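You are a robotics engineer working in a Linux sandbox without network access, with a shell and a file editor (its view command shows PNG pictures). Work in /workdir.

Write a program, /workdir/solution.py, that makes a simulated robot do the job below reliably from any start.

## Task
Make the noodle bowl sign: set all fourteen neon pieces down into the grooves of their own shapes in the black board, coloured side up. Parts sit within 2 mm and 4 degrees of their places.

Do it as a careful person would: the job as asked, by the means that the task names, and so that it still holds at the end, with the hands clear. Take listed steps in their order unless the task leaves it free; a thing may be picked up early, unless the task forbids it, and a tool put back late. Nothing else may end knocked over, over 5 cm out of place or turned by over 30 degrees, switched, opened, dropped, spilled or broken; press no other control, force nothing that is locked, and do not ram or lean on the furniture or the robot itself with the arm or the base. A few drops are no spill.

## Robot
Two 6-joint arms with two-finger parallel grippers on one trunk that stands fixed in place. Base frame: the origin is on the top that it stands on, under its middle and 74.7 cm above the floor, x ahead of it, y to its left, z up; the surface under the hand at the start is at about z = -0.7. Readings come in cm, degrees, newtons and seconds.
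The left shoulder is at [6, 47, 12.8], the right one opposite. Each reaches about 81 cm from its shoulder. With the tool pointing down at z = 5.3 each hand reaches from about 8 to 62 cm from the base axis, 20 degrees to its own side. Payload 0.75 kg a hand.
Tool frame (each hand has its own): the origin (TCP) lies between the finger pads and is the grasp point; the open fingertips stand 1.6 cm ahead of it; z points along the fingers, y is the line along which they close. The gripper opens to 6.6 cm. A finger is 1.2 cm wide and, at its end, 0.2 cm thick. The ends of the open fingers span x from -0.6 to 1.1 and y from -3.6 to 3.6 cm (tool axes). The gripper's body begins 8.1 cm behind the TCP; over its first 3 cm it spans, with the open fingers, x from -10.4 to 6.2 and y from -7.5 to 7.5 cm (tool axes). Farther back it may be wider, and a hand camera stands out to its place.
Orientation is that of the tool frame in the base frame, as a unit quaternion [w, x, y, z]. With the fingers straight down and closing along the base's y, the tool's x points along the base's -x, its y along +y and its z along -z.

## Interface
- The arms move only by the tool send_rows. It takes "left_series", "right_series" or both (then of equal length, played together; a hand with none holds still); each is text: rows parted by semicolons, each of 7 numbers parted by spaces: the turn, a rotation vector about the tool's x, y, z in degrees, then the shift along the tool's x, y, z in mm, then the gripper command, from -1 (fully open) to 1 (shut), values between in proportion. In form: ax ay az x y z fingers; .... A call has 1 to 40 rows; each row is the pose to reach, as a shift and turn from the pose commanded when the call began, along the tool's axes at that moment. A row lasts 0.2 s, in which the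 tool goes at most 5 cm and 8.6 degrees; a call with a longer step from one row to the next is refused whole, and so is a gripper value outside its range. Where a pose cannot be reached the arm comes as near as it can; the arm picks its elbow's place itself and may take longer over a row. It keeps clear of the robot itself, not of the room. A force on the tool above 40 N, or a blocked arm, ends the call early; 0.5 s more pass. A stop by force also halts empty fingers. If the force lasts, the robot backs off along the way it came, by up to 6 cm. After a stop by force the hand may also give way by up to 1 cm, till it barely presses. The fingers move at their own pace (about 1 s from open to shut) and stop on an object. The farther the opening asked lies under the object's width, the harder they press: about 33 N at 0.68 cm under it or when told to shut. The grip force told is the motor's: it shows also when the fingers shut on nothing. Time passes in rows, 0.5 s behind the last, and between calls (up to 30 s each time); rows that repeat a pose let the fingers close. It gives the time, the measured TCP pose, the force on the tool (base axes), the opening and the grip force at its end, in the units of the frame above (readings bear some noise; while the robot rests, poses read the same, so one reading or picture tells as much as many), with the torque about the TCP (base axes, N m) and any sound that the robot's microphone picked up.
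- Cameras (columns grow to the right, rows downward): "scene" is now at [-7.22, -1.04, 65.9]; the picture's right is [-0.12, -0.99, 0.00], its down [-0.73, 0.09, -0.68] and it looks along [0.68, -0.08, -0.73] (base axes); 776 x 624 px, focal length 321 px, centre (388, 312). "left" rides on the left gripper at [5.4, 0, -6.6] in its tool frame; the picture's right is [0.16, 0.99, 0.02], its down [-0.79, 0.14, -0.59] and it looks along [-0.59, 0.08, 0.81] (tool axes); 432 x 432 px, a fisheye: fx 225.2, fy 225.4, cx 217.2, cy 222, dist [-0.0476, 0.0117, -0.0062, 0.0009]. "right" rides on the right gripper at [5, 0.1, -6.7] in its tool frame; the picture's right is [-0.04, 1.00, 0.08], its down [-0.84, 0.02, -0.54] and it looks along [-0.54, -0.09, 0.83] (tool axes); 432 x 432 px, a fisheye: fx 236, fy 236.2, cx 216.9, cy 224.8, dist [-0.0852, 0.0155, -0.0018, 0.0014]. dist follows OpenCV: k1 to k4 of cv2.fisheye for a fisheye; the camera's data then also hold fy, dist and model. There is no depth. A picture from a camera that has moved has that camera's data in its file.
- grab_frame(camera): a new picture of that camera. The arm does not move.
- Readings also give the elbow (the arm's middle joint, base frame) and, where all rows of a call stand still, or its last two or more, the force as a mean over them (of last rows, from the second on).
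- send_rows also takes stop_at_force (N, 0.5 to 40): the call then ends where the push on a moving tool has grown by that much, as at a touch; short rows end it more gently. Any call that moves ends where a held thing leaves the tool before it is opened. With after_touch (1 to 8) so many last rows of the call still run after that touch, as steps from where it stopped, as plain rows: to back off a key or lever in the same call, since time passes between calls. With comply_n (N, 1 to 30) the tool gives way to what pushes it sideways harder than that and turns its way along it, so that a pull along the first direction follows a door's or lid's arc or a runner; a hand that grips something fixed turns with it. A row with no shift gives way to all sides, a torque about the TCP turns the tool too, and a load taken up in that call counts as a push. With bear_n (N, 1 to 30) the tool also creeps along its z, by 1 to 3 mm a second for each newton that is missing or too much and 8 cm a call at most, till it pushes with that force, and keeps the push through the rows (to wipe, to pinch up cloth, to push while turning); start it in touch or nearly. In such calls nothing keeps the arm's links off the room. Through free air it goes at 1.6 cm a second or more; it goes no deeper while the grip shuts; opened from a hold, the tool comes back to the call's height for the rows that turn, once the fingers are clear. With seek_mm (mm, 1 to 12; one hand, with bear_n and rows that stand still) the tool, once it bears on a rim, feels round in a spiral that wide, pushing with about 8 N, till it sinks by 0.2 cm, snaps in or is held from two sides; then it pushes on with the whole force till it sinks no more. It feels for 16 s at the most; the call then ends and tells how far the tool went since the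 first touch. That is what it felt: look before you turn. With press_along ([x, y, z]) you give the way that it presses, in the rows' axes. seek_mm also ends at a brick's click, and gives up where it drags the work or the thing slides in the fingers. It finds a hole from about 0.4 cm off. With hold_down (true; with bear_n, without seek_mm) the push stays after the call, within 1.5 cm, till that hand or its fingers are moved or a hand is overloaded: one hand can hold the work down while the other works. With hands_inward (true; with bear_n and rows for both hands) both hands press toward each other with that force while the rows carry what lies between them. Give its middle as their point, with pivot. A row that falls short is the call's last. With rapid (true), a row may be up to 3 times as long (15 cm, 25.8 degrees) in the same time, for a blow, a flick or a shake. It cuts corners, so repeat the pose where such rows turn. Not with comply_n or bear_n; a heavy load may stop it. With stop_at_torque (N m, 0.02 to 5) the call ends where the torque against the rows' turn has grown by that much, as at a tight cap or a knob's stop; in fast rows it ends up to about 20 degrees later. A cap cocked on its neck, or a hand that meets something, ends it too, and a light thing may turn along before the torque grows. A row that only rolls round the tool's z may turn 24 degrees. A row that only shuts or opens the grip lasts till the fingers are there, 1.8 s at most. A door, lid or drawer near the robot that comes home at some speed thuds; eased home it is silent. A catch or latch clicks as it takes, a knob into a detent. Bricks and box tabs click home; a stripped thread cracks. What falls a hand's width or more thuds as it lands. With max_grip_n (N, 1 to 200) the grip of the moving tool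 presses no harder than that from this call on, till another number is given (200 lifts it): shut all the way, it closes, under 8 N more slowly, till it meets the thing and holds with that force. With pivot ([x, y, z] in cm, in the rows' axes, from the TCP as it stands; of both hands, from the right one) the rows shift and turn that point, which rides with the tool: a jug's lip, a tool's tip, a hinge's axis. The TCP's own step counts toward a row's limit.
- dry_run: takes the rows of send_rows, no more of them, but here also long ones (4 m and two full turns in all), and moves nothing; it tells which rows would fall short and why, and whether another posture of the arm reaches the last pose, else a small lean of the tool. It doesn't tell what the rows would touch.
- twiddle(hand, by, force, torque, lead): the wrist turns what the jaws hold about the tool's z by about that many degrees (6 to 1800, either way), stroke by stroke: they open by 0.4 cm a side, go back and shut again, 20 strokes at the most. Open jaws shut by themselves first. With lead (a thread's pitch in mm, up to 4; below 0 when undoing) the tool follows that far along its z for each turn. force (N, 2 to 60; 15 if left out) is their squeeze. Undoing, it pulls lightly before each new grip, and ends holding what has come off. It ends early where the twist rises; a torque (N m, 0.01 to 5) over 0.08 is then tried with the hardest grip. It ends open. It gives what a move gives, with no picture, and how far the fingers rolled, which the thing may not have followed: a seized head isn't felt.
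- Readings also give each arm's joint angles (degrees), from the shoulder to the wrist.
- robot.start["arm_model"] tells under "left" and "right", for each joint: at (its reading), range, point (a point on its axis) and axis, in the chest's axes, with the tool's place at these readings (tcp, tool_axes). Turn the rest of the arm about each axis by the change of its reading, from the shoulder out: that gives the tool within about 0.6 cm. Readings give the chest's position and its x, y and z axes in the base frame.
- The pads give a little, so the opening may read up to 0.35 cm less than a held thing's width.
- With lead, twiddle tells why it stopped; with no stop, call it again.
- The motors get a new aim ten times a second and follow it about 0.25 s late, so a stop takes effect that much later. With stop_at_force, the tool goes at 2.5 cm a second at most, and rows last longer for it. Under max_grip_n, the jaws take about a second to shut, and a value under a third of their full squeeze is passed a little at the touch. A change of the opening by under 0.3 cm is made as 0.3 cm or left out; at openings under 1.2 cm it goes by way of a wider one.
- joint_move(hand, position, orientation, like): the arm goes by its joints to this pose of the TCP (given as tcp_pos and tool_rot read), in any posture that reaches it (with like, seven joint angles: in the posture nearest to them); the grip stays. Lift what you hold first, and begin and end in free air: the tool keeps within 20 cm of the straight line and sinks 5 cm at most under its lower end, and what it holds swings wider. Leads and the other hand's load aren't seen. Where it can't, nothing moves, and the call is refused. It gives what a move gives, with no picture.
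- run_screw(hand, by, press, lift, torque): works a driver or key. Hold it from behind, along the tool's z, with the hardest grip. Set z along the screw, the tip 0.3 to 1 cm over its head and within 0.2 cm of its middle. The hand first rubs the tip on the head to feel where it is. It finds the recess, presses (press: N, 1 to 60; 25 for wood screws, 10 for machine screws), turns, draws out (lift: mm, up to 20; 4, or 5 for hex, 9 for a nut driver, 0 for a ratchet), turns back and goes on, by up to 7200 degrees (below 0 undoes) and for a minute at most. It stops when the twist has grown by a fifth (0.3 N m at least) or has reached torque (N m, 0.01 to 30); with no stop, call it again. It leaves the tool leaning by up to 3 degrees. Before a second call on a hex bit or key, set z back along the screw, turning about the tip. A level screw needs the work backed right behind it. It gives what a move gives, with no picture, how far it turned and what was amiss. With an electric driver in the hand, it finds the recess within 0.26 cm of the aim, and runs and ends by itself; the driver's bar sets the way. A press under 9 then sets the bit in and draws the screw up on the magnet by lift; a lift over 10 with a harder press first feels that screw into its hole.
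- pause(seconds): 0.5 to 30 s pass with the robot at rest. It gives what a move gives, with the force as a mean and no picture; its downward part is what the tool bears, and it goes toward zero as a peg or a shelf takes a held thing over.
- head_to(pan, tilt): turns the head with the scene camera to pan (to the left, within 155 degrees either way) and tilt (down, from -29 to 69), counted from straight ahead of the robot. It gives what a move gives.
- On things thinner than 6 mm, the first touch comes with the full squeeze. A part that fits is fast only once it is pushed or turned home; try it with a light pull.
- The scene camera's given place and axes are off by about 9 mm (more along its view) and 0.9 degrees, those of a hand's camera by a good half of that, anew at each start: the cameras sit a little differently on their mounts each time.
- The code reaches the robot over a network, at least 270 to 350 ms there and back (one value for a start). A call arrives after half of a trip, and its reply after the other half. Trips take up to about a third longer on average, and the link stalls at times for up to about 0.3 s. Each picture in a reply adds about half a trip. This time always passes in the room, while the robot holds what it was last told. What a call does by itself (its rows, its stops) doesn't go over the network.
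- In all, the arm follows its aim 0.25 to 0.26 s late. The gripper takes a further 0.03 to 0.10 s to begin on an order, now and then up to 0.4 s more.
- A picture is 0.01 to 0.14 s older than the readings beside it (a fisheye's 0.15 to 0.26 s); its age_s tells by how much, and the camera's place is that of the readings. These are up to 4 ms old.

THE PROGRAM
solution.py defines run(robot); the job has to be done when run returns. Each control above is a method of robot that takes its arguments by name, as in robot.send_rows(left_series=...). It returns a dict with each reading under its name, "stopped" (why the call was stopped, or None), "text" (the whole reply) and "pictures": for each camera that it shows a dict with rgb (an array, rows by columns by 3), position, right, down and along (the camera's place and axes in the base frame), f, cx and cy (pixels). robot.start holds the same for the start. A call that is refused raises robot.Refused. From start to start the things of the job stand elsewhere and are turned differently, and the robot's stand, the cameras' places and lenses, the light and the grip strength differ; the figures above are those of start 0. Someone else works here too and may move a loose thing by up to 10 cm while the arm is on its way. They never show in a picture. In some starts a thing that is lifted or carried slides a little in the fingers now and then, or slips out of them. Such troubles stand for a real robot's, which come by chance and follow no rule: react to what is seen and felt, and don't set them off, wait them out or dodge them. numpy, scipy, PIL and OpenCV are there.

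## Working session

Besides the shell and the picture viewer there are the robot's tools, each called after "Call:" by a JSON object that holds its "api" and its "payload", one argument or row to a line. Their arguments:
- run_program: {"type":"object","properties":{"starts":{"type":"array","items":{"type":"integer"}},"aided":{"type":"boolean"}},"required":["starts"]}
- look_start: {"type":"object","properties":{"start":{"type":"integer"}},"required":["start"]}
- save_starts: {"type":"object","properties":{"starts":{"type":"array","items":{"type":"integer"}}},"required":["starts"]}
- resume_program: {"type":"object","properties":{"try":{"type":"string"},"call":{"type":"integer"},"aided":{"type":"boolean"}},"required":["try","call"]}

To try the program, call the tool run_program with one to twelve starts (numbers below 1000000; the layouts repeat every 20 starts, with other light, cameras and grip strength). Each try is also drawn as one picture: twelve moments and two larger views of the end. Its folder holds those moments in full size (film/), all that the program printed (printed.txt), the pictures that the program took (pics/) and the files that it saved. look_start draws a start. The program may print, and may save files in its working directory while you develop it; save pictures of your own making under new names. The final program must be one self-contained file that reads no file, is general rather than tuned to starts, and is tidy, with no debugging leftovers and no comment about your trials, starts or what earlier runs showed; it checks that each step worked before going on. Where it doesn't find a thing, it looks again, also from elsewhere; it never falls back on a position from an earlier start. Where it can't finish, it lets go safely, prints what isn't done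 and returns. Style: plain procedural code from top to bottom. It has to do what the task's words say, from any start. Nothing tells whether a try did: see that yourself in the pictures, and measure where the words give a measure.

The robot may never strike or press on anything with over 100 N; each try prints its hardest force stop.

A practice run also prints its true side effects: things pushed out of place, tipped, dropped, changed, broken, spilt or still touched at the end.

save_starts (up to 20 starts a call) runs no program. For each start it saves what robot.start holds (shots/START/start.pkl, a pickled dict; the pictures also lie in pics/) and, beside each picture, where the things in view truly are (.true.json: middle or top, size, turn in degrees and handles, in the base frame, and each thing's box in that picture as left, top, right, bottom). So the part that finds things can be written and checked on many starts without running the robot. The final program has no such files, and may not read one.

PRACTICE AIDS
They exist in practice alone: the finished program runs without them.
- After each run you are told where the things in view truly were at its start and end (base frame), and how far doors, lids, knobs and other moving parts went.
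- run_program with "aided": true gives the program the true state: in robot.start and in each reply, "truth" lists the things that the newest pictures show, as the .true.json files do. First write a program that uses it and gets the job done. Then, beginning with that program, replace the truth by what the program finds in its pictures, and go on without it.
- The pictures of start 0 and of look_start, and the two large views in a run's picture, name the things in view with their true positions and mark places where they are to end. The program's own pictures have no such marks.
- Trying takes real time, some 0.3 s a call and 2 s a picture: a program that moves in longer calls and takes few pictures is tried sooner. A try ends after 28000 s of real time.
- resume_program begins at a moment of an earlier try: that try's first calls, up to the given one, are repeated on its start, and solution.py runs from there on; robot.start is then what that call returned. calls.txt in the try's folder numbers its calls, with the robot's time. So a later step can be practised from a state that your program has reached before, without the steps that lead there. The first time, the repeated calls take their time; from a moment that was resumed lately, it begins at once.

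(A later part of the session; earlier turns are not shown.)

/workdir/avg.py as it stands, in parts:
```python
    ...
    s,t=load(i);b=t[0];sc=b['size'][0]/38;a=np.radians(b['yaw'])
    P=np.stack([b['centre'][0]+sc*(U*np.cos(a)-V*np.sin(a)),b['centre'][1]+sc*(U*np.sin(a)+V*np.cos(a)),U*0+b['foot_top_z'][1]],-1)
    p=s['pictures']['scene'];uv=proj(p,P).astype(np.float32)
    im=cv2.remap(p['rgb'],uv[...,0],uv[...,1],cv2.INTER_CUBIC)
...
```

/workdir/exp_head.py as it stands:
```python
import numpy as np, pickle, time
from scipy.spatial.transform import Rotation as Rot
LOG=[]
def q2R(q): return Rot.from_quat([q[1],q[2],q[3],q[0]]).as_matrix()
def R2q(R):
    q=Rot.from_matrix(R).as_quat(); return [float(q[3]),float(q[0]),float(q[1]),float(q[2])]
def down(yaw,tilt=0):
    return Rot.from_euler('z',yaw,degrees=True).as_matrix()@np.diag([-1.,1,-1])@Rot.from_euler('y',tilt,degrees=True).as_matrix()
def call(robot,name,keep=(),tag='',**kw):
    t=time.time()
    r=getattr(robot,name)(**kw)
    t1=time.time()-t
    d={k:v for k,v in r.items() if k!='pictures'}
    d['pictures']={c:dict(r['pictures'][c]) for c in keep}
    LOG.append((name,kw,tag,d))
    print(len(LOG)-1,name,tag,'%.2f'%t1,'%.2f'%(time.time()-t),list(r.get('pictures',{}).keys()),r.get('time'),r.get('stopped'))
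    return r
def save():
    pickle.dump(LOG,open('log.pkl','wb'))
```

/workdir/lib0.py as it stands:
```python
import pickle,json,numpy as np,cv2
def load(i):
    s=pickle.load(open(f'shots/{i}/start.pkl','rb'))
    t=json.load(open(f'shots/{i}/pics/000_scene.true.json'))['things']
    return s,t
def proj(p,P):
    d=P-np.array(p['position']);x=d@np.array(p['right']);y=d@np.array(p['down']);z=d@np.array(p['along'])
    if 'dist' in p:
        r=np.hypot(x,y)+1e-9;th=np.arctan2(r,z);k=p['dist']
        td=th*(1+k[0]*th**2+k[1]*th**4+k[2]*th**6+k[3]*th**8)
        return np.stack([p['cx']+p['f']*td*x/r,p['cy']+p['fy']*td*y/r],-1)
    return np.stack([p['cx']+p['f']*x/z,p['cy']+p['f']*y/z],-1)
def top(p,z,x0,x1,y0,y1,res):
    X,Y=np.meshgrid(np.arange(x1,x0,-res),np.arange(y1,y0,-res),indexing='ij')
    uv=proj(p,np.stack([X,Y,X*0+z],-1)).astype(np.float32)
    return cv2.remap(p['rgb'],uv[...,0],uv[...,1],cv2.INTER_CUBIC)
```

View /workdir/v/a.png

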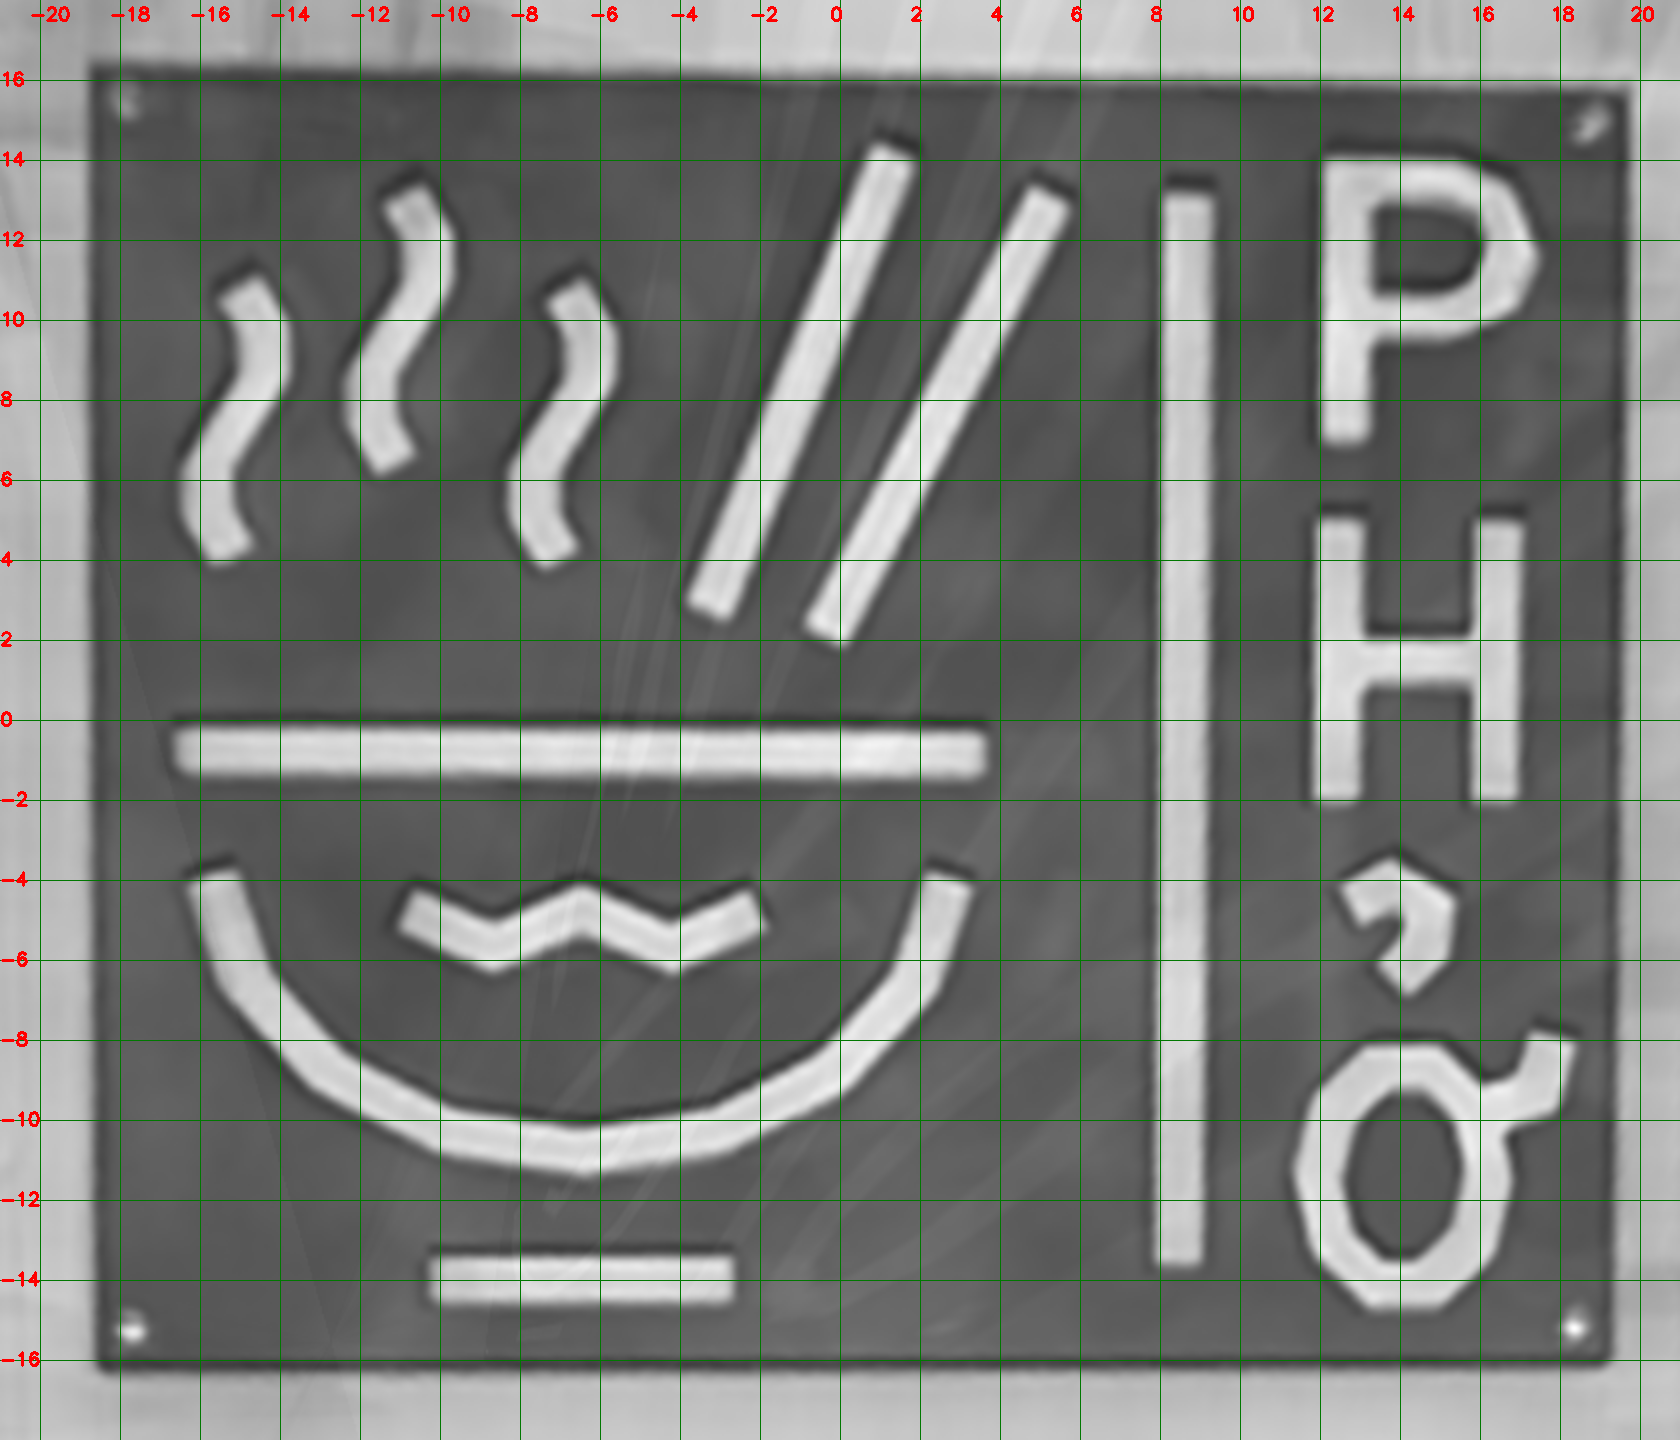

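```bash
cd /workdir && cat > ba.py <<'E'
from lib0 import *
from scipy.spatial.transform import Rotation as Rot
from scipy.optimize import least_squares
H=cv2.getPerspectiveTransform(np.float32([(90,62),(1630,88),(1612,1366),(96,1370)]),np.float32([(-19,16),(19,16),(19,-16),(-19,-16)]))
def px(*p): return cv2.perspectiveTransform(np.float64([p]),H)[0]
w1=np.array([(234,555),(208,510),(208,465),(265,375),(265,330),(238,285)])
S=[('rim',px((174,750),(988,753)),0),('foot',px((430,1278),(735,1279)),0),('long',px((1189,188),(1178,1266)),0),('chop1',px((708,612),(896,148)),0),('chop2',px((826,637),(1053,193)),0),
('w1',px(*w1),0),('w2',px(*(w1+(163,-92))),0),('w3',px(*(w1+(327,4))),0),('zig',px((406,908),(492,946),(582,908),(672,946),(760,908)),0),
('arc',px((213,875),(243,980),(328,1070),(447,1130),(582,1150),(720,1130),(835,1070),(918,980),(948,878)),0),
('P',px((1343,445),(1346,155)),0),('P',px((1346,180),(1440,180),(1492,200),(1513,250),(1492,300),(1440,318),(1345,318)),0),
('H',px((1336,803),(1340,516)),0),('H',px((1495,803),(1499,516)),0),('H',px((1338,660),(1497,660)),0),
('hook',px((1348,903),(1390,885),(1432,912),(1428,950),(1393,982)),0),
('O',px(*[(1403+86*np.cos(a),1175-115*np.sin(a)) for a in np.radians(np.arange(0,360,36))]),1),('O',px((1475,1112),(1540,1095),(1553,1037)),0)]
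def sides(P,closed,g):
    Q=np.vstack([P,P[:1]]) if closed else P
    d=np.diff(Q,axis=0);d/=np.linalg.norm(d,axis=1)[:,None];n=np.c_[-d[:,1],d[:,0]]
    a=np.vstack([n[-1:] if closed else n[:1],n]);b=np.vstack([n,n[:1] if closed else n[-1:]])
    m=(a+b)/(1+(a*b).sum(1))[:,None]
    return Q+g*m,Q-g*m
def edges(S,g):
    E=[];quads=[]
    for nm,P,c in S:
        L,R=sides(P,c,g)
        for i in range(len(L)-1):
            E.append((R[i],R[i+1]));E.append((L[i+1],L[i]));quads.append([R[i],R[i+1],L[i+1],L[i]])
        if not c: E.append((L[0],R[0]));E.append((R[-1],L[-1]))
    C=np.array([(-19,16),(19,16),(19,-16),(-19,-16),(-19,16)],float)
    for i in range(4):E.append((C[i],C[i+1]))
    return np.array(E),np.array(quads)
def inside(quads,p):
    a=quads;b=np.roll(quads,-1,1);d=b-a
    cr=d[None,...,0]*(p[:,None,None,1]-a[None,...,1])-d[None,...,1]*(p[:,None,None,0]-a[None,...,0])
    return (cr>=-1e-9).all(2).any(1)
def cam(p,x):
    q=dict(p);R=Rot.from_rotvec(x[3:]).as_matrix()
    q['position']=p['position']+x[:3]
    for k in('right','down','along'):q[k]=R@p[k]
    return q
def toboard(p,b):
    sc=(b['size'][0]+b['size'][1])/70;R=Rot.from_euler('z',b['yaw'],degrees=True).as_matrix();o=np.array([*b['centre'][:2],b['foot_top_z'][1]])
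    q=dict(p);q['position']=R.T@(p['position']-o)/sc
    for k in('right','down','along'):q[k]=R.T@p[k]
    return q
def measure(p,S,g,dep,rng):
    E,quads=edges(S,g)
    ei=[];tt=[]
    for i,(a,b) in enumerate(E):
        l=np.linalg.norm(b-a);n=max(1,int(l/0.3))
        for t in (np.arange(n)+.5)/n:
            if min(t,1-t)*l>0.14: ei.append(i);tt.append(t)
    ei=np.array(ei);tt=np.array(tt)
    P=E[ei,0]+(E[ei,1]-E[ei,0])*tt[:,None];T=E[ei,1]-E[ei,0];T/=np.linalg.norm(T,axis=1)[:,None];N=np.c_[T[:,1],-T[:,0]]
    rim=ei>=len(E)-4
    ok=~inside(quads,P+N*.05)&~inside(quads,P+N*.05+T*.15)&~inside(quads,P+N*.05-T*.15)
    c=p['position'];far=(((c[:2]-P)*N).sum(1)<0)&~rim
    sh=(c[:2]-P)*dep/c[2]
    ok&=rim|inside(quads,P-N*.35+np.where(far[:,None],sh,-sh))
    P3=np.c_[P,-dep*far];uv=proj(p,P3);t2=proj(p,P3+np.c_[T,0*far]*.01)-uv;n2=proj(p,P3+np.c_[N,0*far]*.01)-uv
    n=np.c_[t2[:,1],-t2[:,0]];n/=np.linalg.norm(n,axis=1)[:,None];sc=(n*n2).sum(1);n*=np.sign(sc)[:,None]
    ok&=(np.abs(sc)*100>6)&(uv.min(1)>6)&(uv.max(1)<425)&(np.hypot(uv[:,0]-p['cx'],uv[:,1]-p['cy'])<215)
    ok&=p['free'][np.clip(uv[:,1],0,431).astype(int),np.clip(uv[:,0],0,431).astype(int)]
    ei,tt,far,uv,n=ei[ok],tt[ok],far[ok],uv[ok],n[ok]
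    s=np.arange(-rng-1,rng+1.01,.5)
    Q=(uv[:,None]+n[:,None]*s[None,:,None]).astype(np.float32)
    I=cv2.remap(p['g'],Q[...,0],Q[...,1],cv2.INTER_CUBIC)
    G=I[:,:-2]-I[:,2:];k=G[:,1:-1].argmax(1)+1;r=np.arange(len(k))
    a,b,c=G[r,k-1],G[r,k],G[r,k+1];off=s[k+1]+.5*.5*(a-c)/np.minimum(a-2*b+c,-1e-6)
    ok=(b>5)&(b>=a)&(b>=c)
    return ei[ok],tt[ok],far[ok],(uv+n*off[:,None])[ok],n[ok]
def resid(p,E,dep,m):
    ei,tt,far,uv,n=m
    P=E[ei,0]+(E[ei,1]-E[ei,0])*tt[:,None]
    return ((proj(p,np.c_[P,-dep*far])-uv)*n).sum(1)
def views(run):
    L=pickle.load(open(run+'/log.pkl','rb'));V=[]
    for c in('left','right'):
        ps=[(i,d) for i,(n,kw,tag,d) in enumerate(L) if c in d['pictures']]
        mx=np.max([d['pictures'][c]['rgb'].max(2) for i,d in ps],0)
        free=cv2.erode((cv2.blur(mx,(3,3))>95).astype(np.uint8),np.ones((11,11),np.uint8))>0
        free[:170]=True
        for i,d in ps:
            b=[t for t in d['truth'] if 'board' in t['name']]
            if not b: continue
            p=toboard(d['pictures'][c],b[0])
            if abs(p['position'][0])>18 or abs(p['position'][1])>18: continue
            p['g']=cv2.GaussianBlur(p['rgb'].astype(np.float32).mean(2),(0,0),.7);p['free']=free;p['id']=(c,i);p['raw']=dict(p);V.append(p)
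    return V
def fitcam(p,S,g,dep,sched):
    E,_=edges(S,g)
    for rng in sched:
        m=measure(p,S,g,dep,rng)
        r=least_squares(lambda x:resid(cam(p,x),E,dep,m),np.zeros(6),loss='cauchy',f_scale=rng/5);p=cam(p,r.x)
    return p,m,r.fun
if __name__=='__main__':
    V=views('runs/003_start0');g=.7;dep=.5
    for k,p in enumerate(V):
        V[k],m,f=fitcam(p,S,g,dep,(20,20,14,14,10,6,4,3));print(p['id'],len(f),np.median(abs(f)).round(2))
    def unpack(x):
        o=0;S2=[]
        for nm,P,c in S: S2.append((nm,P+x[o:o+P.size].reshape(-1,2),c));o+=P.size
        return S2,g+x[o],dep+x[o+1],x[o+2],x[o+3:].reshape(-1,6)
    ns=sum(P.size for _,P,_ in S)
    for it,rng in enumerate((4,3,2,2)):
        M=[measure(p,S,g,dep,rng) for p in V]
        def f(x):
            S2,g2,d2,bias,C=unpack(x);E,_=edges(S2,g2)
            return np.concatenate([resid(cam(p,c),E,d2,m)+bias for p,c,m in zip(V,C,M)]+[x[:ns]*.5])
        r=least_squares(f,np.zeros(ns+3+6*len(V)),loss='soft_l1',f_scale=.3,max_nfev=8)
        S,g,dep,bias,C=unpack(r.x);V=[cam(p,c) for p,c in zip(V,C)]
        print(g,dep,bias,np.median(abs(r.fun)))
    for nm,P,c in S: print(nm,np.round(P,2).tolist())
    for p in V:
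        q=p['raw'];A=np.array([p[k] for k in('right','down','along')]).T;B=np.array([q[k] for k in('right','down','along')]).T
        print(p['id'],np.round(p['position'],2),np.round(p['position']-q['position'],2),np.round(Rot.from_matrix(A@B.T).as_rotvec(degrees=True),2))
    pickle.dump((S,g,dep,V),open('ba.pkl','wb'))
E
time python3 ba.py
```

```text
('left', 1) 636 0.25
('left', 8) 717 0.37
('left', 11) 512 0.53
('left', 14) 550 0.39
('left', 17) 363 0.41
('left', 20) 485 0.55
('left', 23) 551 0.53
('left', 26) 534 0.56
('right', 36) 886 0.4
('right', 39) 593 0.32
('right', 42) 535 0.51
('right', 45) 429 0.52
('right', 48) 542 0.54
('right', 51) 542 0.43
('right', 54) 636 0.49
0.6607686241407196 0.5246312936871902 0.05308442172513471 0.1824403708088036
0.6612254552695396 0.5251210931832417 0.008389066986920104 0.1549316482099871
0.6602669536824013 0.5831829322731482 0.16896841177957772 0.09990277798871433
0.6629245698781778 0.5821675301821386 0.1304323799732249 0.10163351784433669
rim [[-17.05, -0.6], [3.05, -0.6]]
foot [[-10.8, -13.78], [-3.18, -13.76]]
long [[8.01, 13.55], [7.98, -13.53]]
chop1 [[-3.96, 2.75], [0.76, 14.42]]
chop2 [[-1.07, 2.18], [4.67, 13.41]]
w1 [[-15.46, 4.04], [-16.18, 5.22], [-16.18, 6.36], [-14.79, 8.64], [-14.81, 9.71], [-15.51, 10.97]]
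w2 [[-11.46, 6.34], [-12.16, 7.5], [-12.19, 8.64], [-10.81, 10.92], [-10.81, 12.04], [-11.49, 13.25]]
w3 [[-7.46, 4.04], [-8.18, 5.23], [-8.18, 6.37], [-6.81, 8.6], [-6.8, 9.76], [-7.52, 10.95]]
zig [[-11.44, -4.47], [-9.19, -5.49], [-6.99, -4.5], [-4.81, -5.48], [-2.55, -4.47]]
arc [[-16.18, -3.58], [-15.29, -6.33], [-13.27, -8.57], [-10.37, -10.07], [-7.0, -10.58], [-3.63, -10.06], [-0.73, -8.57], [1.3, -6.31], [2.18, -3.56]]
P [[12.0, 7.13], [12.0, 14.45]]
P [[11.88, 13.79], [14.43, 13.79], [15.7, 13.3], [16.18, 12.11], [15.71, 10.87], [14.51, 10.39], [11.89, 10.38]]
H [[11.89, -1.86], [11.91, 5.46]]
H [[15.89, -1.86], [15.9, 5.45]]
H [[11.81, 1.8], [15.83, 1.79]]
hook [[12.14, -4.42], [13.29, -3.8], [14.29, -4.4], [14.18, -5.4], [13.26, -6.34]]
O [[15.9, -11.19], [15.45, -9.46], [14.37, -8.43], [13.01, -8.43], [11.9, -9.5], [11.49, -11.2], [11.91, -12.9], [13.01, -13.94], [14.36, -13.95], [15.46, -12.9]]
O [[15.44, -9.65], [17.09, -9.08], [17.51, -7.53]]
('left', 1) [-13.18  -7.26  24.86] [ 1.11 -0.49 -0.67] [ 6.35  5.08 -0.12]
('left', 8) [-6.17 -6.77 17.75] [ 1.04 -0.66 -0.81] [ 6.59  4.51 -0.04]
('left', 11) [-6.28 -6.74 11.08] [ 0.86 -0.62 -0.81] [ 6.68  4.52 -1.59]
('left', 14) [ -6.33 -13.52   9.16] [ 0.71 -0.54 -0.82] [ 6.73  3.71 -2.73]
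('left', 17) [-9.52 -0.09 10.03] [ 0.9  -0.64 -0.72] [ 6.14  5.23 -1.42]
('left', 20) [-0.86 -1.06 10.73] [ 1.24 -0.38 -0.66] [ 5.06  4.72 -1.46]
('left', 23) [-11.91  -1.24  11.91] [ 0.72 -0.29  0.11] [ 6.59  3.09 -1.66]
('left', 26) [-6.47  4.4  11.76] [ 1.05 -0.07  0.3 ] [ 5.05  3.02 -1.59]
('right', 36) [ 9.88 -6.02 18.83] [-0.68 -0.44 -0.06] [-1.55  3.28 -4.01]
('right', 39) [ 11.67 -14.5   11.1 ] [-0.75 -0.48 -0.07] [-1.6   2.81 -5.02]
('right', 42) [11.68 -5.16 11.14] [-0.68 -0.39 -0.11] [-1.1   3.16 -4.81]
('right', 45) [11.56  4.57 10.93] [-0.59 -0.35 -0.13] [-0.69  3.42 -4.38]
('right', 48) [ 1.95  0.4  10.96] [-0.6  -0.41 -0.03] [-1.5   3.24 -4.11]
('right', 51) [13.35 -0.7  10.53] [ 0.87 -0.2  -0.35] [-0.97  3.62 -4.98]
('right', 54) [17.42  2.89 10.66] [ 0.26 -1.01 -0.53] [-0.37  3.47 -4.69]
real	0m21.557s
user	0m26.322s
sys	0m1.348s
```

```bash
cd /workdir && cat >> exp_head.py <<'E'
SG={'left':-1,'right':1}
def ry(a): return Rot.from_euler('y',a,degrees=True).as_matrix()
def rz(a): return Rot.from_euler('z',a,degrees=True).as_matrix()
def fk(hand,q):
    m=SG[hand];A=rz(m*q[0]);R=A@ry(q[1]+q[2])@rz(m*q[3])@ry(q[4])@rz(m*q[5])
    T=np.eye(4);T[:3,:3]=R;T[:3,3]=np.array([6,-47*m,12.8])+A@(ry(q[1])@[6,0,30]+ry(q[1]+q[2])@[0,0,30])+R[:,2]*19.98
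    return T
def ik(hand,T):
    m=SG[hand];w=T[:3,3]-T[:3,2]*19.98-[6,-47*m,12.8];a=np.hypot(6,30);b=30;d=np.linalg.norm(w)
    q0=np.degrees(np.arctan2(w[1],w[0]));e=np.arccos((d*d-a*a-b*b)/(2*a*b))
    s=np.arctan2(np.hypot(w[0],w[1]),w[2])-np.arctan2(b*np.sin(e),a+b*np.cos(e));o=np.arctan2(6,30)
    q1=np.degrees(s-o);q2=np.degrees(e+o);W=(rz(q0)@ry(q1+q2)).T@T[:3,:3]
    return np.array([m*q0,q1,q2,m*np.degrees(np.arctan2(W[1,2],W[0,2])),np.degrees(np.arccos(W[2,2])),m*np.degrees(np.arctan2(W[2,1],-W[2,0]))])
def mk(R,p):
    T=np.eye(4);T[:3,:3]=R;T[:3,3]=p;return T
def jq(r,hand): return np.array(r[hand+'_joint angles'])[[0,1,3,4,5,6]]
def rT(r,hand): return mk(q2R(r[hand+'_tool_rot']),r[hand+'_tcp_pos'])
CMD={}
def jm(robot,hand,T,tag=''):
    r=call(robot,'joint_move',tag=tag,hand=hand,position=[float(x) for x in T[:3,3]],orientation=R2q(T[:3,:3]));CMD[hand]=T;LOG[-1][3]['cmd']=dict(CMD);return r
def rows(robot,hand,Ts,g=-1,tag='',**kw):
    s=[]
    for T in Ts:
        D=np.linalg.inv(CMD[hand])@T
        s.append(' '.join('%.4f'%v for v in [*Rot.from_matrix(D[:3,:3]).as_rotvec(degrees=True),*D[:3,3]*10,g]))
    r=call(robot,'send_rows',tag=tag,**{hand+'_series':';'.join(s)},**kw);CMD[hand]=Ts[-1];LOG[-1][3]['cmd']=dict(CMD);return r
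def line(A,B,dp=3,dr=7):
    v=Rot.from_matrix(A[:3,:3].T@B[:3,:3]).as_rotvec();n=int(max(np.linalg.norm(B[:3,3]-A[:3,3])/dp,np.degrees(np.linalg.norm(v))/dr))+1
    return [mk(A[:3,:3]@Rot.from_rotvec(v*t).as_matrix(),A[:3,3]*(1-t)+B[:3,3]*t) for t in np.arange(1,n+1)/n]
def pic(robot,c,tag=''): return call(robot,'grab_frame',keep=[c],tag=tag,camera=c)
E
cat exp_head.py > solution.py; cat >> solution.py <<'E'
def run(robot):
    rng=np.random.default_rng(1)
    jm(robot,'right',mk(down(0),(30,-45,22)))
    for hand in ('left','right'):
        m=SG[hand]
        jm(robot,hand,mk(down(0),(32,-10*m,14)))
        n=0
        while n<26:
            R=Rot.from_rotvec([*rng.uniform(-25,25,2)*(n%2),0],degrees=True).as_matrix()@down(rng.uniform(-180,180))
            T=mk(R,(rng.uniform(24,48),rng.uniform(-20,12),rng.uniform(10,20)))
            q=ik(hand,T)
            if not np.isfinite(q).all() or q[2]<30 or abs(q[5])>160 or q[4]>120 or abs(q[5]-ik(hand,CMD[hand])[5])>130: continue
            n+=1
            r=rows(robot,hand,line(CMD[hand],T)+[T],tag='pose');pic(robot,hand,'pose')
            print(np.round(jq(r,hand)-q,1))
        jm(robot,hand,mk(down(0),(32,-5*m,8)))
        q0=ik(hand,CMD[hand])
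        for k in range(30):
            q=q0+rng.uniform(-1,1,6)*[.8,1,1.5,1,1.5,2]
            r=rows(robot,hand,[fk(hand,q)]*2,tag='step');pic(robot,hand,'step')
        for k in range(6):
            r=rows(robot,hand,[fk(hand,q)]*2,tag='still');pic(robot,hand,'still')
        for k in range(12):
            q=q0+rng.uniform(-1,1,6)*[.8,1,1.5,1,1.5,2]
            r=rows(robot,hand,[fk(hand,q+a*np.array([.6,1,-1.5,.6,1,1.5])) for a in (1,1,-.8,-.8,.6,.6,-.45,-.45,.3,.3,-.15,-.15,0,0)],tag='dither');pic(robot,hand,'dither')
        for g in (-.5,0,.3,.5,.7,1,-1):
            r=rows(robot,hand,[CMD[hand]]*3,g=g,tag='grip');pic(robot,hand,'grip');print(g,r[hand+'_gripper_width'])
        jm(robot,hand,mk(down(0),(30,-45*m,22)))
    save()
E
```

```text
(no output)
```

Call:
{"api": "run_program", "payload": {
  "starts": [0,7],
  "aided": true
}}

```text
start 0: the program ran to its end; ended at 481 s after 331 calls; force stops 0; side effects: none; picture: runs/004_start0/film.png
truly, at the start (base frame, cm): grooved sign board middle [35.8, -7.4, -0.1], turned -91.0 degrees; neon bowl arc middle [45.9, 28.2, 0.7], turned 107.0 degrees; neon rim bar middle [38.1, -45.7, 0.7], turned -3.0 degrees; neon foot bar middle [22.7, 32.4, 0.7], turned 72.0 degrees; neon zigzag middle [38.9, 23.4, 0.7], turned -82.0 degrees; neon steam wave middle [30.7, 32.9, 0.7], turned -75.0 degrees; neon steam wave middle [31.7, 28.2, 0.7], turned -111.0 degrees; neon steam wave middle [30.4, 21.4, 0.7], turned 59.0 degrees; neon chopstick bar middle [44.2, -42.0, 0.7], turned 176.0 degrees; neon chopstick bar middle [27.0, -40.2, 0.7], turned 161.0 degrees; neon long bar middle [34.2, -50.8, 0.7], turned 173.0 degrees; neon letter p middle [36.4, -34.6, 0.7], turned 109.0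 degrees; neon letter h middle [49.4, -35.4, 0.7], turned -29.0 degrees; neon letter o middle [26.2, -33.4, 0.7], turned -11.0 degrees; neon accent hook middle [26.0, 20.3, 0.7], turned -141.0 degrees; grey parts tray middle [37.0, 26.5, 0.0], turned -88.0 degrees
truly, at the end (base frame, cm): grooved sign board middle [35.8, -7.4, -0.1], turned -91.0 degrees; neon bowl arc middle [45.9, 28.2, 0.7], turned 107.0 degrees; neon rim bar middle [38.1, -45.7, 0.7], turned -3.0 degrees; neon foot bar middle [22.7, 32.4, 0.7], turned 72.0 degrees; neon zigzag middle [38.9, 23.4, 0.7], turned -82.0 degrees; neon steam wave middle [30.7, 32.9, 0.7], turned -75.0 degrees; neon steam wave middle [31.7, 28.2, 0.7], turned -111.0 degrees; neon steam wave middle [30.4, 21.4, 0.7], turned 59.0 degrees; neon chopstick bar middle [44.2, -42.0, 0.7], turned 176.0 degrees; neon chopstick bar middle [27.0, -40.2, 0.7], turned 161.0 degrees; neon long bar middle [34.2, -50.8, 0.7], turned 173.0 degrees; neon letter p middle [36.4, -34.6, 0.7], turned 109.0 degrees; neon letter h middle [49.4, -35.4, 0.7], turned -29.0 degrees; neon letter o middle [26.2, -33.4, 0.7], turned -11.0 degrees; neon accent hook middle [26.0, 20.3, 0.7], turned -141.0 degrees; white jumper plug middle [28.9, 42.6, 0.4], turned -75.0 degrees
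'right'] None None
280 send_rows still 0.82 0.82 [] 399.9 None
281 grab_frame still 0.59 0.59 ['right'] None None
282 send_rows still 0.72 0.72 [] 401.8 None
283 grab_frame still 0.59 0.59 ['right'] None None
284 send_rows still 0.81 0.81 [] 403.7 None
285 grab_frame still 0.56 0.56 ['right'] None None
286 send_rows still 0.83 0.83 [] 405.6 None
287 grab_frame still 0.57 0.57 ['right'] None None
288 send_rows still 0.74 0.74 [] 407.4 None
289 grab_frame still 0.58 0.58 ['right'] None None
290 send_rows still 0.87 0.87 [] 409.3 None
291 grab_frame still 0.66 0.66 ['right'] None None
292 send_rows dither 2.00 2.00 [] 413.7 None
293 grab_frame dither 0.67 0.67 ['right'] None None
294 send_rows dither 2.07 2.07 [] 418.0 None
295 grab_frame dither 0.64 0.64 ['right'] None None
296 send_rows dither 2.13 2.14 [] 422.4 None
297 grab_frame dither 0.61 0.61 ['right'] None None
298 send_rows dither 2.12 2.12 [] 426.6 None
299 grab_frame dither 0.58 0.58 ['right'] None None
300 send_rows dither 2.05 2.05 [] 430.9 None
301 grab_frame dither 0.61 0.61 ['right'] None None
302 send_rows dither 1.94 1.94 [] 435.2 None
303 grab_frame dither 0.55 0.55 ['right'] None None
304 send_rows dither 2.08 2.08 [] 439.7 None
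305 grab_frame dither 0.60 0.60 ['right'] None None
306 send_rows dither 2.07 2.07 [] 444.0 None
307 grab_frame dither 0.61 0.61 ['right'] None None
308 send_rows dither 2.20 2.20 [] 448.4 None
309 grab_frame dither 0.61 0.61 ['right'] None None
310 send_rows dither 2.03 2.03 [] 452.6 None
311 grab_frame dither 0.66 0.66 ['right'] None None
312 send_rows dither 2.17 2.17 [] 457.1 None
313 grab_frame dither 0.60 0.60 ['right'] None None
314 send_rows dither 2.25 2.25 [] 461.3 None
315 grab_frame dither 0.70 0.70 ['right'] None None
316 send_rows grip 1.06 1.06 [] 463.6 None
317 grab_frame grip 0.75 0.75 ['right'] None None
-0.5 4.99
318 send_rows grip 0.95 0.95 [] 465.9 None
319 grab_frame grip 0.69 0.69 ['right'] None None
0 3.29
320 send_rows grip 1.10 1.10 [] 468.3 None
321 grab_frame grip 0.61 0.61 ['right'] None None
0.3 2.3
322 send_rows grip 1.00 1.00 [] 470.6 None
323 grab_frame grip 0.62 0.62 ['right'] None None
0.5 1.7
324 send_rows grip 1.07 1.07 [] 472.9 None
325 grab_frame grip 0.61 0.61 ['right'] None None
0.7 0.99
326 send_rows grip 1.00 1.00 [] 475.2 None
327 grab_frame grip 0.61 0.61 ['right'] None None
1 0.0
328 send_rows grip 1.28 1.28 [] 478.0 None
329 grab_frame grip 0.62 0.62 ['right'] None None
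-1 6.55
330 joint_move  1.43 1.43 [] 480.8 None

start 7: the program ran to its end; ended at 450 s after 331 calls; force stops 0; side effects: none; picture: runs/004_start7/film.png
truly, at the start (base frame, cm): grooved sign board middle [37.7, -2.8, 0.4], turned 5.0 degrees; neon bowl arc middle [44.1, 31.5, 1.2], turned 83.0 degrees; neon rim bar middle [33.1, -43.6, 1.2], turned 2.0 degrees; neon foot bar middle [21.5, 35.7, 1.2], turned -104.0 degrees; neon zigzag middle [35.2, 28.4, 1.2], turned 92.0 degrees; neon steam wave middle [30.1, 37.5, 1.2], turned -78.0 degrees; neon steam wave middle [29.5, 30.8, 1.2], turned -155.0 degrees; neon steam wave middle [29.5, 24.8, 1.2], turned 77.0 degrees; neon chopstick bar middle [43.1, -39.7, 1.2], turned -176.0 degrees; neon chopstick bar middle [27.2, -40.6, 1.2], turned -4.0 degrees; neon long bar middle [37.8, -47.2, 1.2], turned 177.0 degrees; neon letter p middle [46.6, -34.2, 1.2], turned 96.0 degrees; neon letter h middle [36.1, -34.1, 1.2], turned 97.0 degrees; neon letter o middle [24.3, -34.6, 1.2], turned 164.0 degrees; neon accent hook middle [22.2, 25.6, 1.2], turned -31.0 degrees; grey parts tray middle [34.4, 30.5, 0.5], turned -87.0 degrees
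truly, at the end (base frame, cm): grooved sign board middle [37.7, -2.8, 0.4], turned 5.0 degrees; neon bowl arc middle [44.1, 31.5, 1.2], turned 83.0 degrees; neon rim bar middle [33.1, -43.6, 1.2], turned 2.0 degrees; neon foot bar middle [21.5, 35.7, 1.2], turned -104.0 degrees; neon zigzag middle [35.2, 28.4, 1.2], turned 92.0 degrees; neon steam wave middle [30.1, 37.5, 1.2], turned -78.0 degrees; neon steam wave middle [29.5, 30.8, 1.2], turned -155.0 degrees; neon steam wave middle [29.5, 24.8, 1.2], turned 77.0 degrees; neon chopstick bar middle [43.1, -39.7, 1.2], turned -176.0 degrees; neon chopstick bar middle [27.2, -40.6, 1.2], turned -4.0 degrees; neon long bar middle [37.8, -47.2, 1.2], turned 177.0 degrees; neon letter p middle [46.6, -34.2, 1.2], turned 96.0 degrees; neon letter h middle [36.1, -34.1, 1.2], turned 97.0 degrees; neon letter o middle [24.3, -34.6, 1.2], turned 164.0 degrees; neon accent hook middle [22.2, 25.6, 1.2], turned -31.0 degrees; red jumper lead middle [33.1, 51.1, 0.7]
57 ['right'] None None
280 send_rows still 0.74 0.74 [] 373.8 None
281 grab_frame still 0.56 0.56 ['right'] None None
282 send_rows still 0.75 0.75 [] 375.5 None
283 grab_frame still 0.57 0.57 ['right'] None None
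284 send_rows still 0.80 0.80 [] 377.2 None
285 grab_frame still 0.56 0.56 ['right'] None None
286 send_rows still 0.80 0.80 [] 378.9 None
287 grab_frame still 0.59 0.59 ['right'] None None
288 send_rows still 0.77 0.77 [] 380.7 None
289 grab_frame still 0.55 0.55 ['right'] None None
290 send_rows still 0.71 0.71 [] 382.4 None
291 grab_frame still 0.58 0.58 ['right'] None None
292 send_rows dither 2.06 2.06 [] 386.5 None
293 grab_frame dither 0.61 0.61 ['right'] None None
294 send_rows dither 2.23 2.23 [] 390.7 None
295 grab_frame dither 0.57 0.57 ['right'] None None
296 send_rows dither 2.16 2.16 [] 394.7 None
297 grab_frame dither 0.57 0.57 ['right'] None None
298 send_rows dither 2.12 2.12 [] 398.8 None
299 grab_frame dither 0.60 0.60 ['right'] None None
300 send_rows dither 2.07 2.07 [] 402.9 None
301 grab_frame dither 0.77 0.77 ['right'] None None
302 send_rows dither 2.04 2.04 [] 407.1 None
303 grab_frame dither 0.57 0.57 ['right'] None None
304 send_rows dither 2.14 2.14 [] 411.1 None
305 grab_frame dither 0.60 0.61 ['right'] None None
306 send_rows dither 2.05 2.05 [] 415.4 None
307 grab_frame dither 0.55 0.55 ['right'] None None
308 send_rows dither 2.14 2.14 [] 419.5 None
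309 grab_frame dither 0.60 0.60 ['right'] None None
310 send_rows dither 2.25 2.25 [] 423.6 None
311 grab_frame dither 0.62 0.62 ['right'] None None
312 send_rows dither 2.12 2.12 [] 427.8 None
313 grab_frame dither 0.77 0.77 ['right'] None None
314 send_rows dither 2.17 2.17 [] 431.9 None
315 grab_frame dither 0.63 0.63 ['right'] None None
316 send_rows grip 0.92 0.92 [] 434.0 None
317 grab_frame grip 0.62 0.62 ['right'] None None
-0.5 5.0
318 send_rows grip 0.98 0.98 [] 436.1 None
319 grab_frame grip 0.66 0.66 ['right'] None None
0 3.3
320 send_rows grip 0.96 0.96 [] 438.3 None
321 grab_frame grip 0.58 0.58 ['right'] None None
0.3 2.3
322 send_rows grip 0.97 0.97 [] 440.4 None
323 grab_frame grip 0.67 0.67 ['right'] None None
0.5 1.7
324 send_rows grip 0.96 0.96 [] 442.6 None
325 grab_frame grip 0.65 0.65 ['right'] None None
0.7 1.0
326 send_rows grip 0.96 0.96 [] 444.7 None
327 grab_frame grip 0.62 0.62 ['right'] None None
1 0.0
328 send_rows grip 1.40 1.40 [] 447.4 None
329 grab_frame grip 0.61 0.61 ['right'] None None
-1 6.6
330 joint_move  1.38 1.38 [] 450.0 None
```

```bash
cd /workdir && cat > an1.py <<'E'
from exp_head import *
np.set_printoptions(linewidth=200,suppress=True,precision=2)
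import sys
for run in ('runs/004_start0','runs/004_start7'):
  L=pickle.load(open(run+'/log.pkl','rb'))
  for hand in ('left','right'):
    print(run,hand)
    E={}
    for i,(n,kw,tag,d) in enumerate(L):
        if n=='send_rows' and hand+'_series' in kw:
            qc=ik(hand,d['cmd'][hand]);q=jq(d,hand)
            E.setdefault(tag,[]).append(np.r_[q-qc,qc,q,(fk(hand,q)[:3,3]-d[hand+'_tcp_pos'])])
    for t,e in E.items():
        e=np.array(e);print(t,'mean',e[:,:6].mean(0),'std',e[:,:6].std(0),'min',e[:,:6].min(0),'max',e[:,:6].max(0),'fk',e[:,18:].mean(0))
    if run[-1]=='0' and hand=='left':
        print(np.array(E['step'])[:14,:18]);print(np.array(E['still'])[:,:18]);print(np.array(E['pose'])[:,:12])
E
python3 an1.py
```

```text
runs/004_start0 left
pose mean [ 0.03  1.1   0.5   0.07  0.04 -0.11] std [0.27 0.6  0.5  0.24 0.3  0.43] min [-0.4   0.42 -0.31 -0.32 -0.47 -0.94] max [0.48 2.33 1.41 0.64 0.85 0.51] fk [ 0.02 -0.03 -0.03]
step mean [ 0.01  1.21  0.41  0.11  0.1  -0.11] std [0.29 0.52 0.37 0.19 0.24 0.4 ] min [-0.51  0.46 -0.35 -0.21 -0.28 -0.8 ] max [0.48 2.34 1.08 0.45 0.6  0.54] fk [ 0.02 -0.04 -0.03]
still mean [0.13 1.04 0.64 0.17 0.4  0.32] std [0. 0. 0. 0. 0. 0.] min [0.13 1.04 0.64 0.17 0.4  0.32] max [0.13 1.04 0.64 0.17 0.4  0.32] fk [ 0.   -0.04 -0.06]
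dither mean [-0.    1.43  0.35  0.02 -0.06 -0.04] std [0.04 0.13 0.19 0.11 0.18 0.18] min [-0.07  1.17 -0.02 -0.12 -0.41 -0.34] max [0.06 1.62 0.7  0.24 0.19 0.21] fk [ 0.01 -0.03 -0.03]
grip mean [0.02 1.33 0.26 0.16 0.18 0.12] std [0.   0.   0.   0.05 0.2  0.  ] min [ 0.02  1.33  0.26  0.12 -0.1   0.12] max [0.02 1.33 0.26 0.22 0.4  0.12] fk [ 0.04 -0.02 -0.01]
[[ 0.35  1.61 -0.25 -0.12 -0.07 -0.38 57.45 30.49 74.95  0.52 75.87 59.78 57.8  32.1  74.7   0.4  75.8  59.4 ]
 [-0.35  0.79  0.48  0.23 -0.    0.21 58.65 31.31 74.02 -0.93 74.3  57.39 58.3  32.1  74.5  -0.7  74.3  57.6 ]
 [ 0.29  2.01  0.07 -0.   -0.01 -0.21 57.51 29.69 74.33 -0.5  74.61 59.21 57.8  31.7  74.4  -0.5  74.6  59.  ]
 [-0.41  0.51  0.62  0.28  0.09 -0.04 58.81 31.19 73.88  0.42 76.31 56.84 58.4  31.7  74.5   0.7  76.4  56.8 ]
 [ 0.24  1.13  0.43  0.31  0.04 -0.   57.76 30.77 73.57 -0.61 74.86 56.3  58.   31.9  74.   -0.3  74.9  56.3 ]
 [-0.14  2.34  0.49  0.06  0.35 -0.44 58.14 29.56 73.51 -0.56 74.75 56.74 58.   31.9  74.   -0.5  75.1  56.3 ]
 [-0.19  0.95  0.21  0.05 -0.24 -0.56 58.19 30.85 73.79  0.85 76.34 57.46 58.   31.8  74.    0.9  76.1  56.9 ]
 [ 0.2   0.79  0.41  0.34  0.6  -0.54 57.5  31.01 73.49 -0.34 75.5  60.24 57.7  31.8  73.9   0.   76.1  59.7 ]
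 [-0.22  1.49 -0.35  0.03  0.51  0.48 57.92 30.41 74.65  0.37 74.39 58.62 57.7  31.9  74.3   0.4  74.9  59.1 ]
 [-0.51  1.01  1.08  0.45 -0.28 -0.43 58.31 30.79 73.12 -0.75 76.68 59.53 57.8  31.8  74.2  -0.3  76.4  59.1 ]
 [-0.36  0.56  0.05  0.11  0.18  0.29 58.76 31.34 75.65 -0.21 76.02 58.81 58.4  31.9  75.7  -0.1  76.2  59.1 ]
 [ 0.06  0.97  0.77 -0.12  0.02  0.27 58.34 30.83 73.73  0.72 74.98 56.83 58.4  31.8  74.5   0.6  75.   57.1 ]
 [ 0.24  1.15  0.83 -0.21  0.26 -0.21 57.46 30.75 73.47  0.91 74.34 57.51 57.7  31.9  74.3   0.7  74.6  57.3 ]
 [-0.32  1.39  0.26  0.34 -0.11  0.2  59.02 30.51 75.54  0.56 74.11 57.1  58.7  31.9  75.8   0.9  74.   57.3 ]]
[[ 0.13  1.04  0.64  0.17  0.4   0.32 58.57 30.56 74.16 -0.07 75.8  57.18 58.7  31.6  74.8   0.1  76.2  57.5 ]
 [ 0.13  1.04  0.64  0.17  0.4   0.32 58.57 30.56 74.16 -0.07 75.8  57.18 58.7  31.6  74.8   0.1  76.2  57.5 ]
 [ 0.13  1.04  0.64  0.17  0.4   0.32 58.57 30.56 74.16 -0.07 75.8  57.18 58.7  31.6  74.8   0.1  76.2  57.5 ]
 [ 0.13  1.04  0.64  0.17  0.4   0.32 58.57 30.56 74.16 -0.07 75.8  57.18 58.7  31.6  74.8   0.1  76.2  57.5 ]
 [ 0.13  1.04  0.64  0.17  0.4   0.32 58.57 30.56 74.16 -0.07 75.8  57.18 58.7  31.6  74.8   0.1  76.2  57.5 ]
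 [ 0.13  1.04  0.64  0.17  0.4   0.32 58.57 30.56 74.16 -0.07 75.8  57.18 58.7  31.6  74.8   0.1  76.2  57.5 ]]
[[  -0.28    0.54    0.75    0.2     0.21   -0.74   66.48   22.26   73.35   -0.     84.39   84.34]
 [  -0.4     0.53    1.09    0.44    0.07   -0.61   66.     32.07   50.91   -4.84   78.63  156.31]
 [  -0.14    1.3     0.23    0.4    -0.03    0.5    67.24   30.9    53.27   -0.     95.83   52.6 ]
 [   0.22    1.27    0.29    0.41   -0.06   -0.72   53.48   21.23   84.21  -16.31   51.56  113.52]
 [   0.04    0.61    0.89   -0.2    -0.2     0.22   67.76   27.59   57.51   -0.     94.9    99.98]
 [   0.19    0.64    0.67   -0.18   -0.2    -0.29   57.61   50.16   34.53    8.38  119.3   117.89]
 [   0.48    2.33   -0.2    -0.2     0.46    0.33   58.42   39.67   45.6    -0.     94.74   13.87]
 [  -0.24    1.27   -0.17    0.23    0.85    0.26   67.84   42.03   42.47   -6.53   71.85   -9.26]
 [   0.43    1.89    0.06   -0.1    -0.04    0.51   50.27   22.81   77.34   -0.     79.84 -123.71]
 [  -0.1     0.45    1.22   -0.12    0.08   -0.2    60.5    34.15   50.18   -3.08   67.92  -50.  ]
 [  -0.11    1.12   -0.01    0.      0.59    0.17   68.31   47.38   38.41   -0.     94.21  -69.67]
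 [   0.22    1.58   -0.31    0.16    0.46   -0.38   63.88   -0.08  121.61  -20.26   30.34  -25.02]
 [   0.34    0.68    0.37   -0.2     0.35   -0.32   55.86   16.62   73.83   -0.     89.55  -25.78]
 [  -0.27    0.45    1.04    0.06    0.03    0.34   66.87   29.95   70.96   -5.16   71.67 -121.14]
 [   0.19    0.86    0.48   -0.2     0.15    0.29   47.91   37.34   57.52   -0.     85.15 -135.09]
 [  -0.32    2.05    0.42    0.27   -0.05   -0.94   54.82   33.55   64.98    7.83   62.35  -78.26]
 [   0.19    0.64    1.31    0.     -0.36   -0.35   44.71   49.16   32.59   -0.     98.26   17.05]
 [   0.33    1.38    0.73   -0.32   -0.09    0.18   37.17   40.92   41.17   23.62  108.99  -42.18]
 [  -0.2     0.64    0.85    0.2     0.12   -0.55   53.3    41.86   47.85   -0.     90.28   -8.15]
 [  -0.19    1.65    0.13    0.14   -0.04    0.27   64.69   23.55   68.37   -6.14  101.14  -34.47]
 [   0.35    0.48    0.1    -0.1     0.02   -0.3    51.05   25.42   74.2    -0.     80.38    9.2 ]
 [  -0.15    0.42    1.41    0.64   -0.39   -0.5    66.95   30.78   55.29  -16.34   78.79  121.9 ]
 [  -0.32    0.69    1.08    0.     -0.47    0.28   68.62   50.11   32.92   -0.     96.97   11.12]
 [   0.37    2.13    0.07   -0.08   -0.13   -0.32   65.43   37.27   44.43    4.88  102.83   95.82]
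 [   0.24    0.82    0.64    0.1    -0.26   -0.46   51.06   37.98   49.66   -0.     92.36  159.46]
 [  -0.17    2.12   -0.07    0.39   -0.14    0.34   71.07   29.48   60.77  -15.19   90.14  141.66]]
runs/004_start0 right
pose mean [-0.04  0.87  0.71 -0.06 -0.02 -0.02] std [0.2  0.61 0.63 0.23 0.3  0.46] min [-0.47 -0.04 -0.12 -0.4  -0.51 -0.75] max [0.25 1.96 1.82 0.53 0.6  0.72] fk [ 0.03  0.02 -0.02]
step mean [-0.03  1.4   0.49  0.02  0.03 -0.14] std [0.19 0.5  0.42 0.16 0.25 0.32] min [-0.41  0.47 -0.4  -0.29 -0.48 -0.75] max [0.25 2.07 1.12 0.35 0.67 0.32] fk [ 0.02  0.03 -0.03]
still mean [-0.21  2.05  0.81 -0.02  0.29  0.1 ] std [0. 0. 0. 0. 0. 0.] min [-0.21  2.05  0.81 -0.02  0.29  0.1 ] max [-0.21  2.05  0.81 -0.02  0.29  0.1 ] fk [-0.    0.03 -0.06]
dither mean [ 0.02  1.27  0.58  0.01 -0.22 -0.02] std [0.09 0.12 0.15 0.08 0.14 0.09] min [-0.25  1.1   0.34 -0.14 -0.5  -0.16] max [ 0.15  1.48  0.85  0.15 -0.04  0.18] fk [ 0.01  0.04 -0.04]
grip mean [ 0.04  1.24  0.4   0.11 -0.08 -0.01] std [0.   0.   0.   0.09 0.24 0.  ] min [ 0.04  1.24  0.4  -0.06 -0.39 -0.01] max [ 0.04  1.24  0.4   0.24  0.31 -0.01] fk [ 0.01  0.04 -0.04]
runs/004_start7 left
pose mean [ 0.02  1.03  0.71  0.06 -0.05 -0.03] std [0.28 0.73 0.7  0.22 0.29 0.38] min [-0.35 -0.06 -0.77 -0.32 -0.76 -0.61] max [0.45 2.25 2.31 0.61 0.65 0.61] fk [ 0.02 -0.03 -0.04]
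step mean [ 0.02  1.24  0.37  0.01  0.13 -0.12] std [0.27 0.53 0.49 0.14 0.24 0.33] min [-0.51  0.46 -0.5  -0.25 -0.31 -0.81] max [0.38 2.22 1.03 0.27 0.7  0.62] fk [ 0.01 -0.03 -0.03]
still mean [0.23 1.24 0.74 0.17 0.3  0.62] std [0. 0. 0. 0. 0. 0.] min [0.23 1.24 0.74 0.17 0.3  0.62] max [0.23 1.24 0.74 0.17 0.3  0.62] fk [ 0.   -0.03 -0.09]
dither mean [ 0.04  1.48  0.34  0.04 -0.01 -0.02] std [0.07 0.12 0.24 0.07 0.08 0.12] min [-0.06  1.22  0.01 -0.09 -0.21 -0.28] max [0.21 1.66 0.75 0.15 0.09 0.15] fk [ 0.01 -0.03 -0.04]
grip mean [ 0.02  1.53  0.1  -0.04 -0.03  0.12] std [0.   0.   0.05 0.05 0.18 0.  ] min [ 0.02  1.53  0.06 -0.08 -0.3   0.12] max [0.02 1.53 0.16 0.02 0.2  0.12] fk [ 0.04 -0.02 -0.01]
runs/004_start7 right
pose mean [-0.05  1.02  0.59  0.02 -0.08 -0.03] std [0.23 0.65 0.52 0.22 0.29 0.46] min [-0.4   0.01 -0.15 -0.32 -1.01 -0.78] max [0.35 2.22 2.2  0.48 0.5  0.53] fk [ 0.03  0.04 -0.03]
step mean [ 0.01  1.39  0.43  0.05  0.02 -0.1 ] std [0.25 0.53 0.41 0.18 0.19 0.33] min [-0.38  0.47 -0.44 -0.35 -0.31 -0.57] max [0.53 2.23 1.08 0.44 0.51 0.52] fk [ 0.01  0.04 -0.03]
still mean [-0.21  1.85  0.91 -0.12  0.09 -0.1 ] std [0. 0. 0. 0. 0. 0.] min [-0.21  1.85  0.91 -0.12  0.09 -0.1 ] max [-0.21  1.85  0.91 -0.12  0.09 -0.1 ] fk [-0.01  0.01 -0.01]
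dither mean [ 0.07  1.31  0.61  0.01 -0.14 -0.05] std [0.08 0.12 0.25 0.09 0.23 0.1 ] min [-0.09  1.11  0.09 -0.12 -0.49 -0.22] max [0.18 1.55 0.9  0.17 0.33 0.1 ] fk [-0.    0.03 -0.03]
grip mean [ 0.04  1.14  0.83  0.07 -0.3  -0.01] std [0.   0.   0.05 0.13 0.2  0.  ] min [ 0.04  1.14  0.8  -0.16 -0.49 -0.01] max [ 0.04  1.14  0.9   0.24  0.01 -0.01] fk [-0.02  0.07 -0.  ]
```

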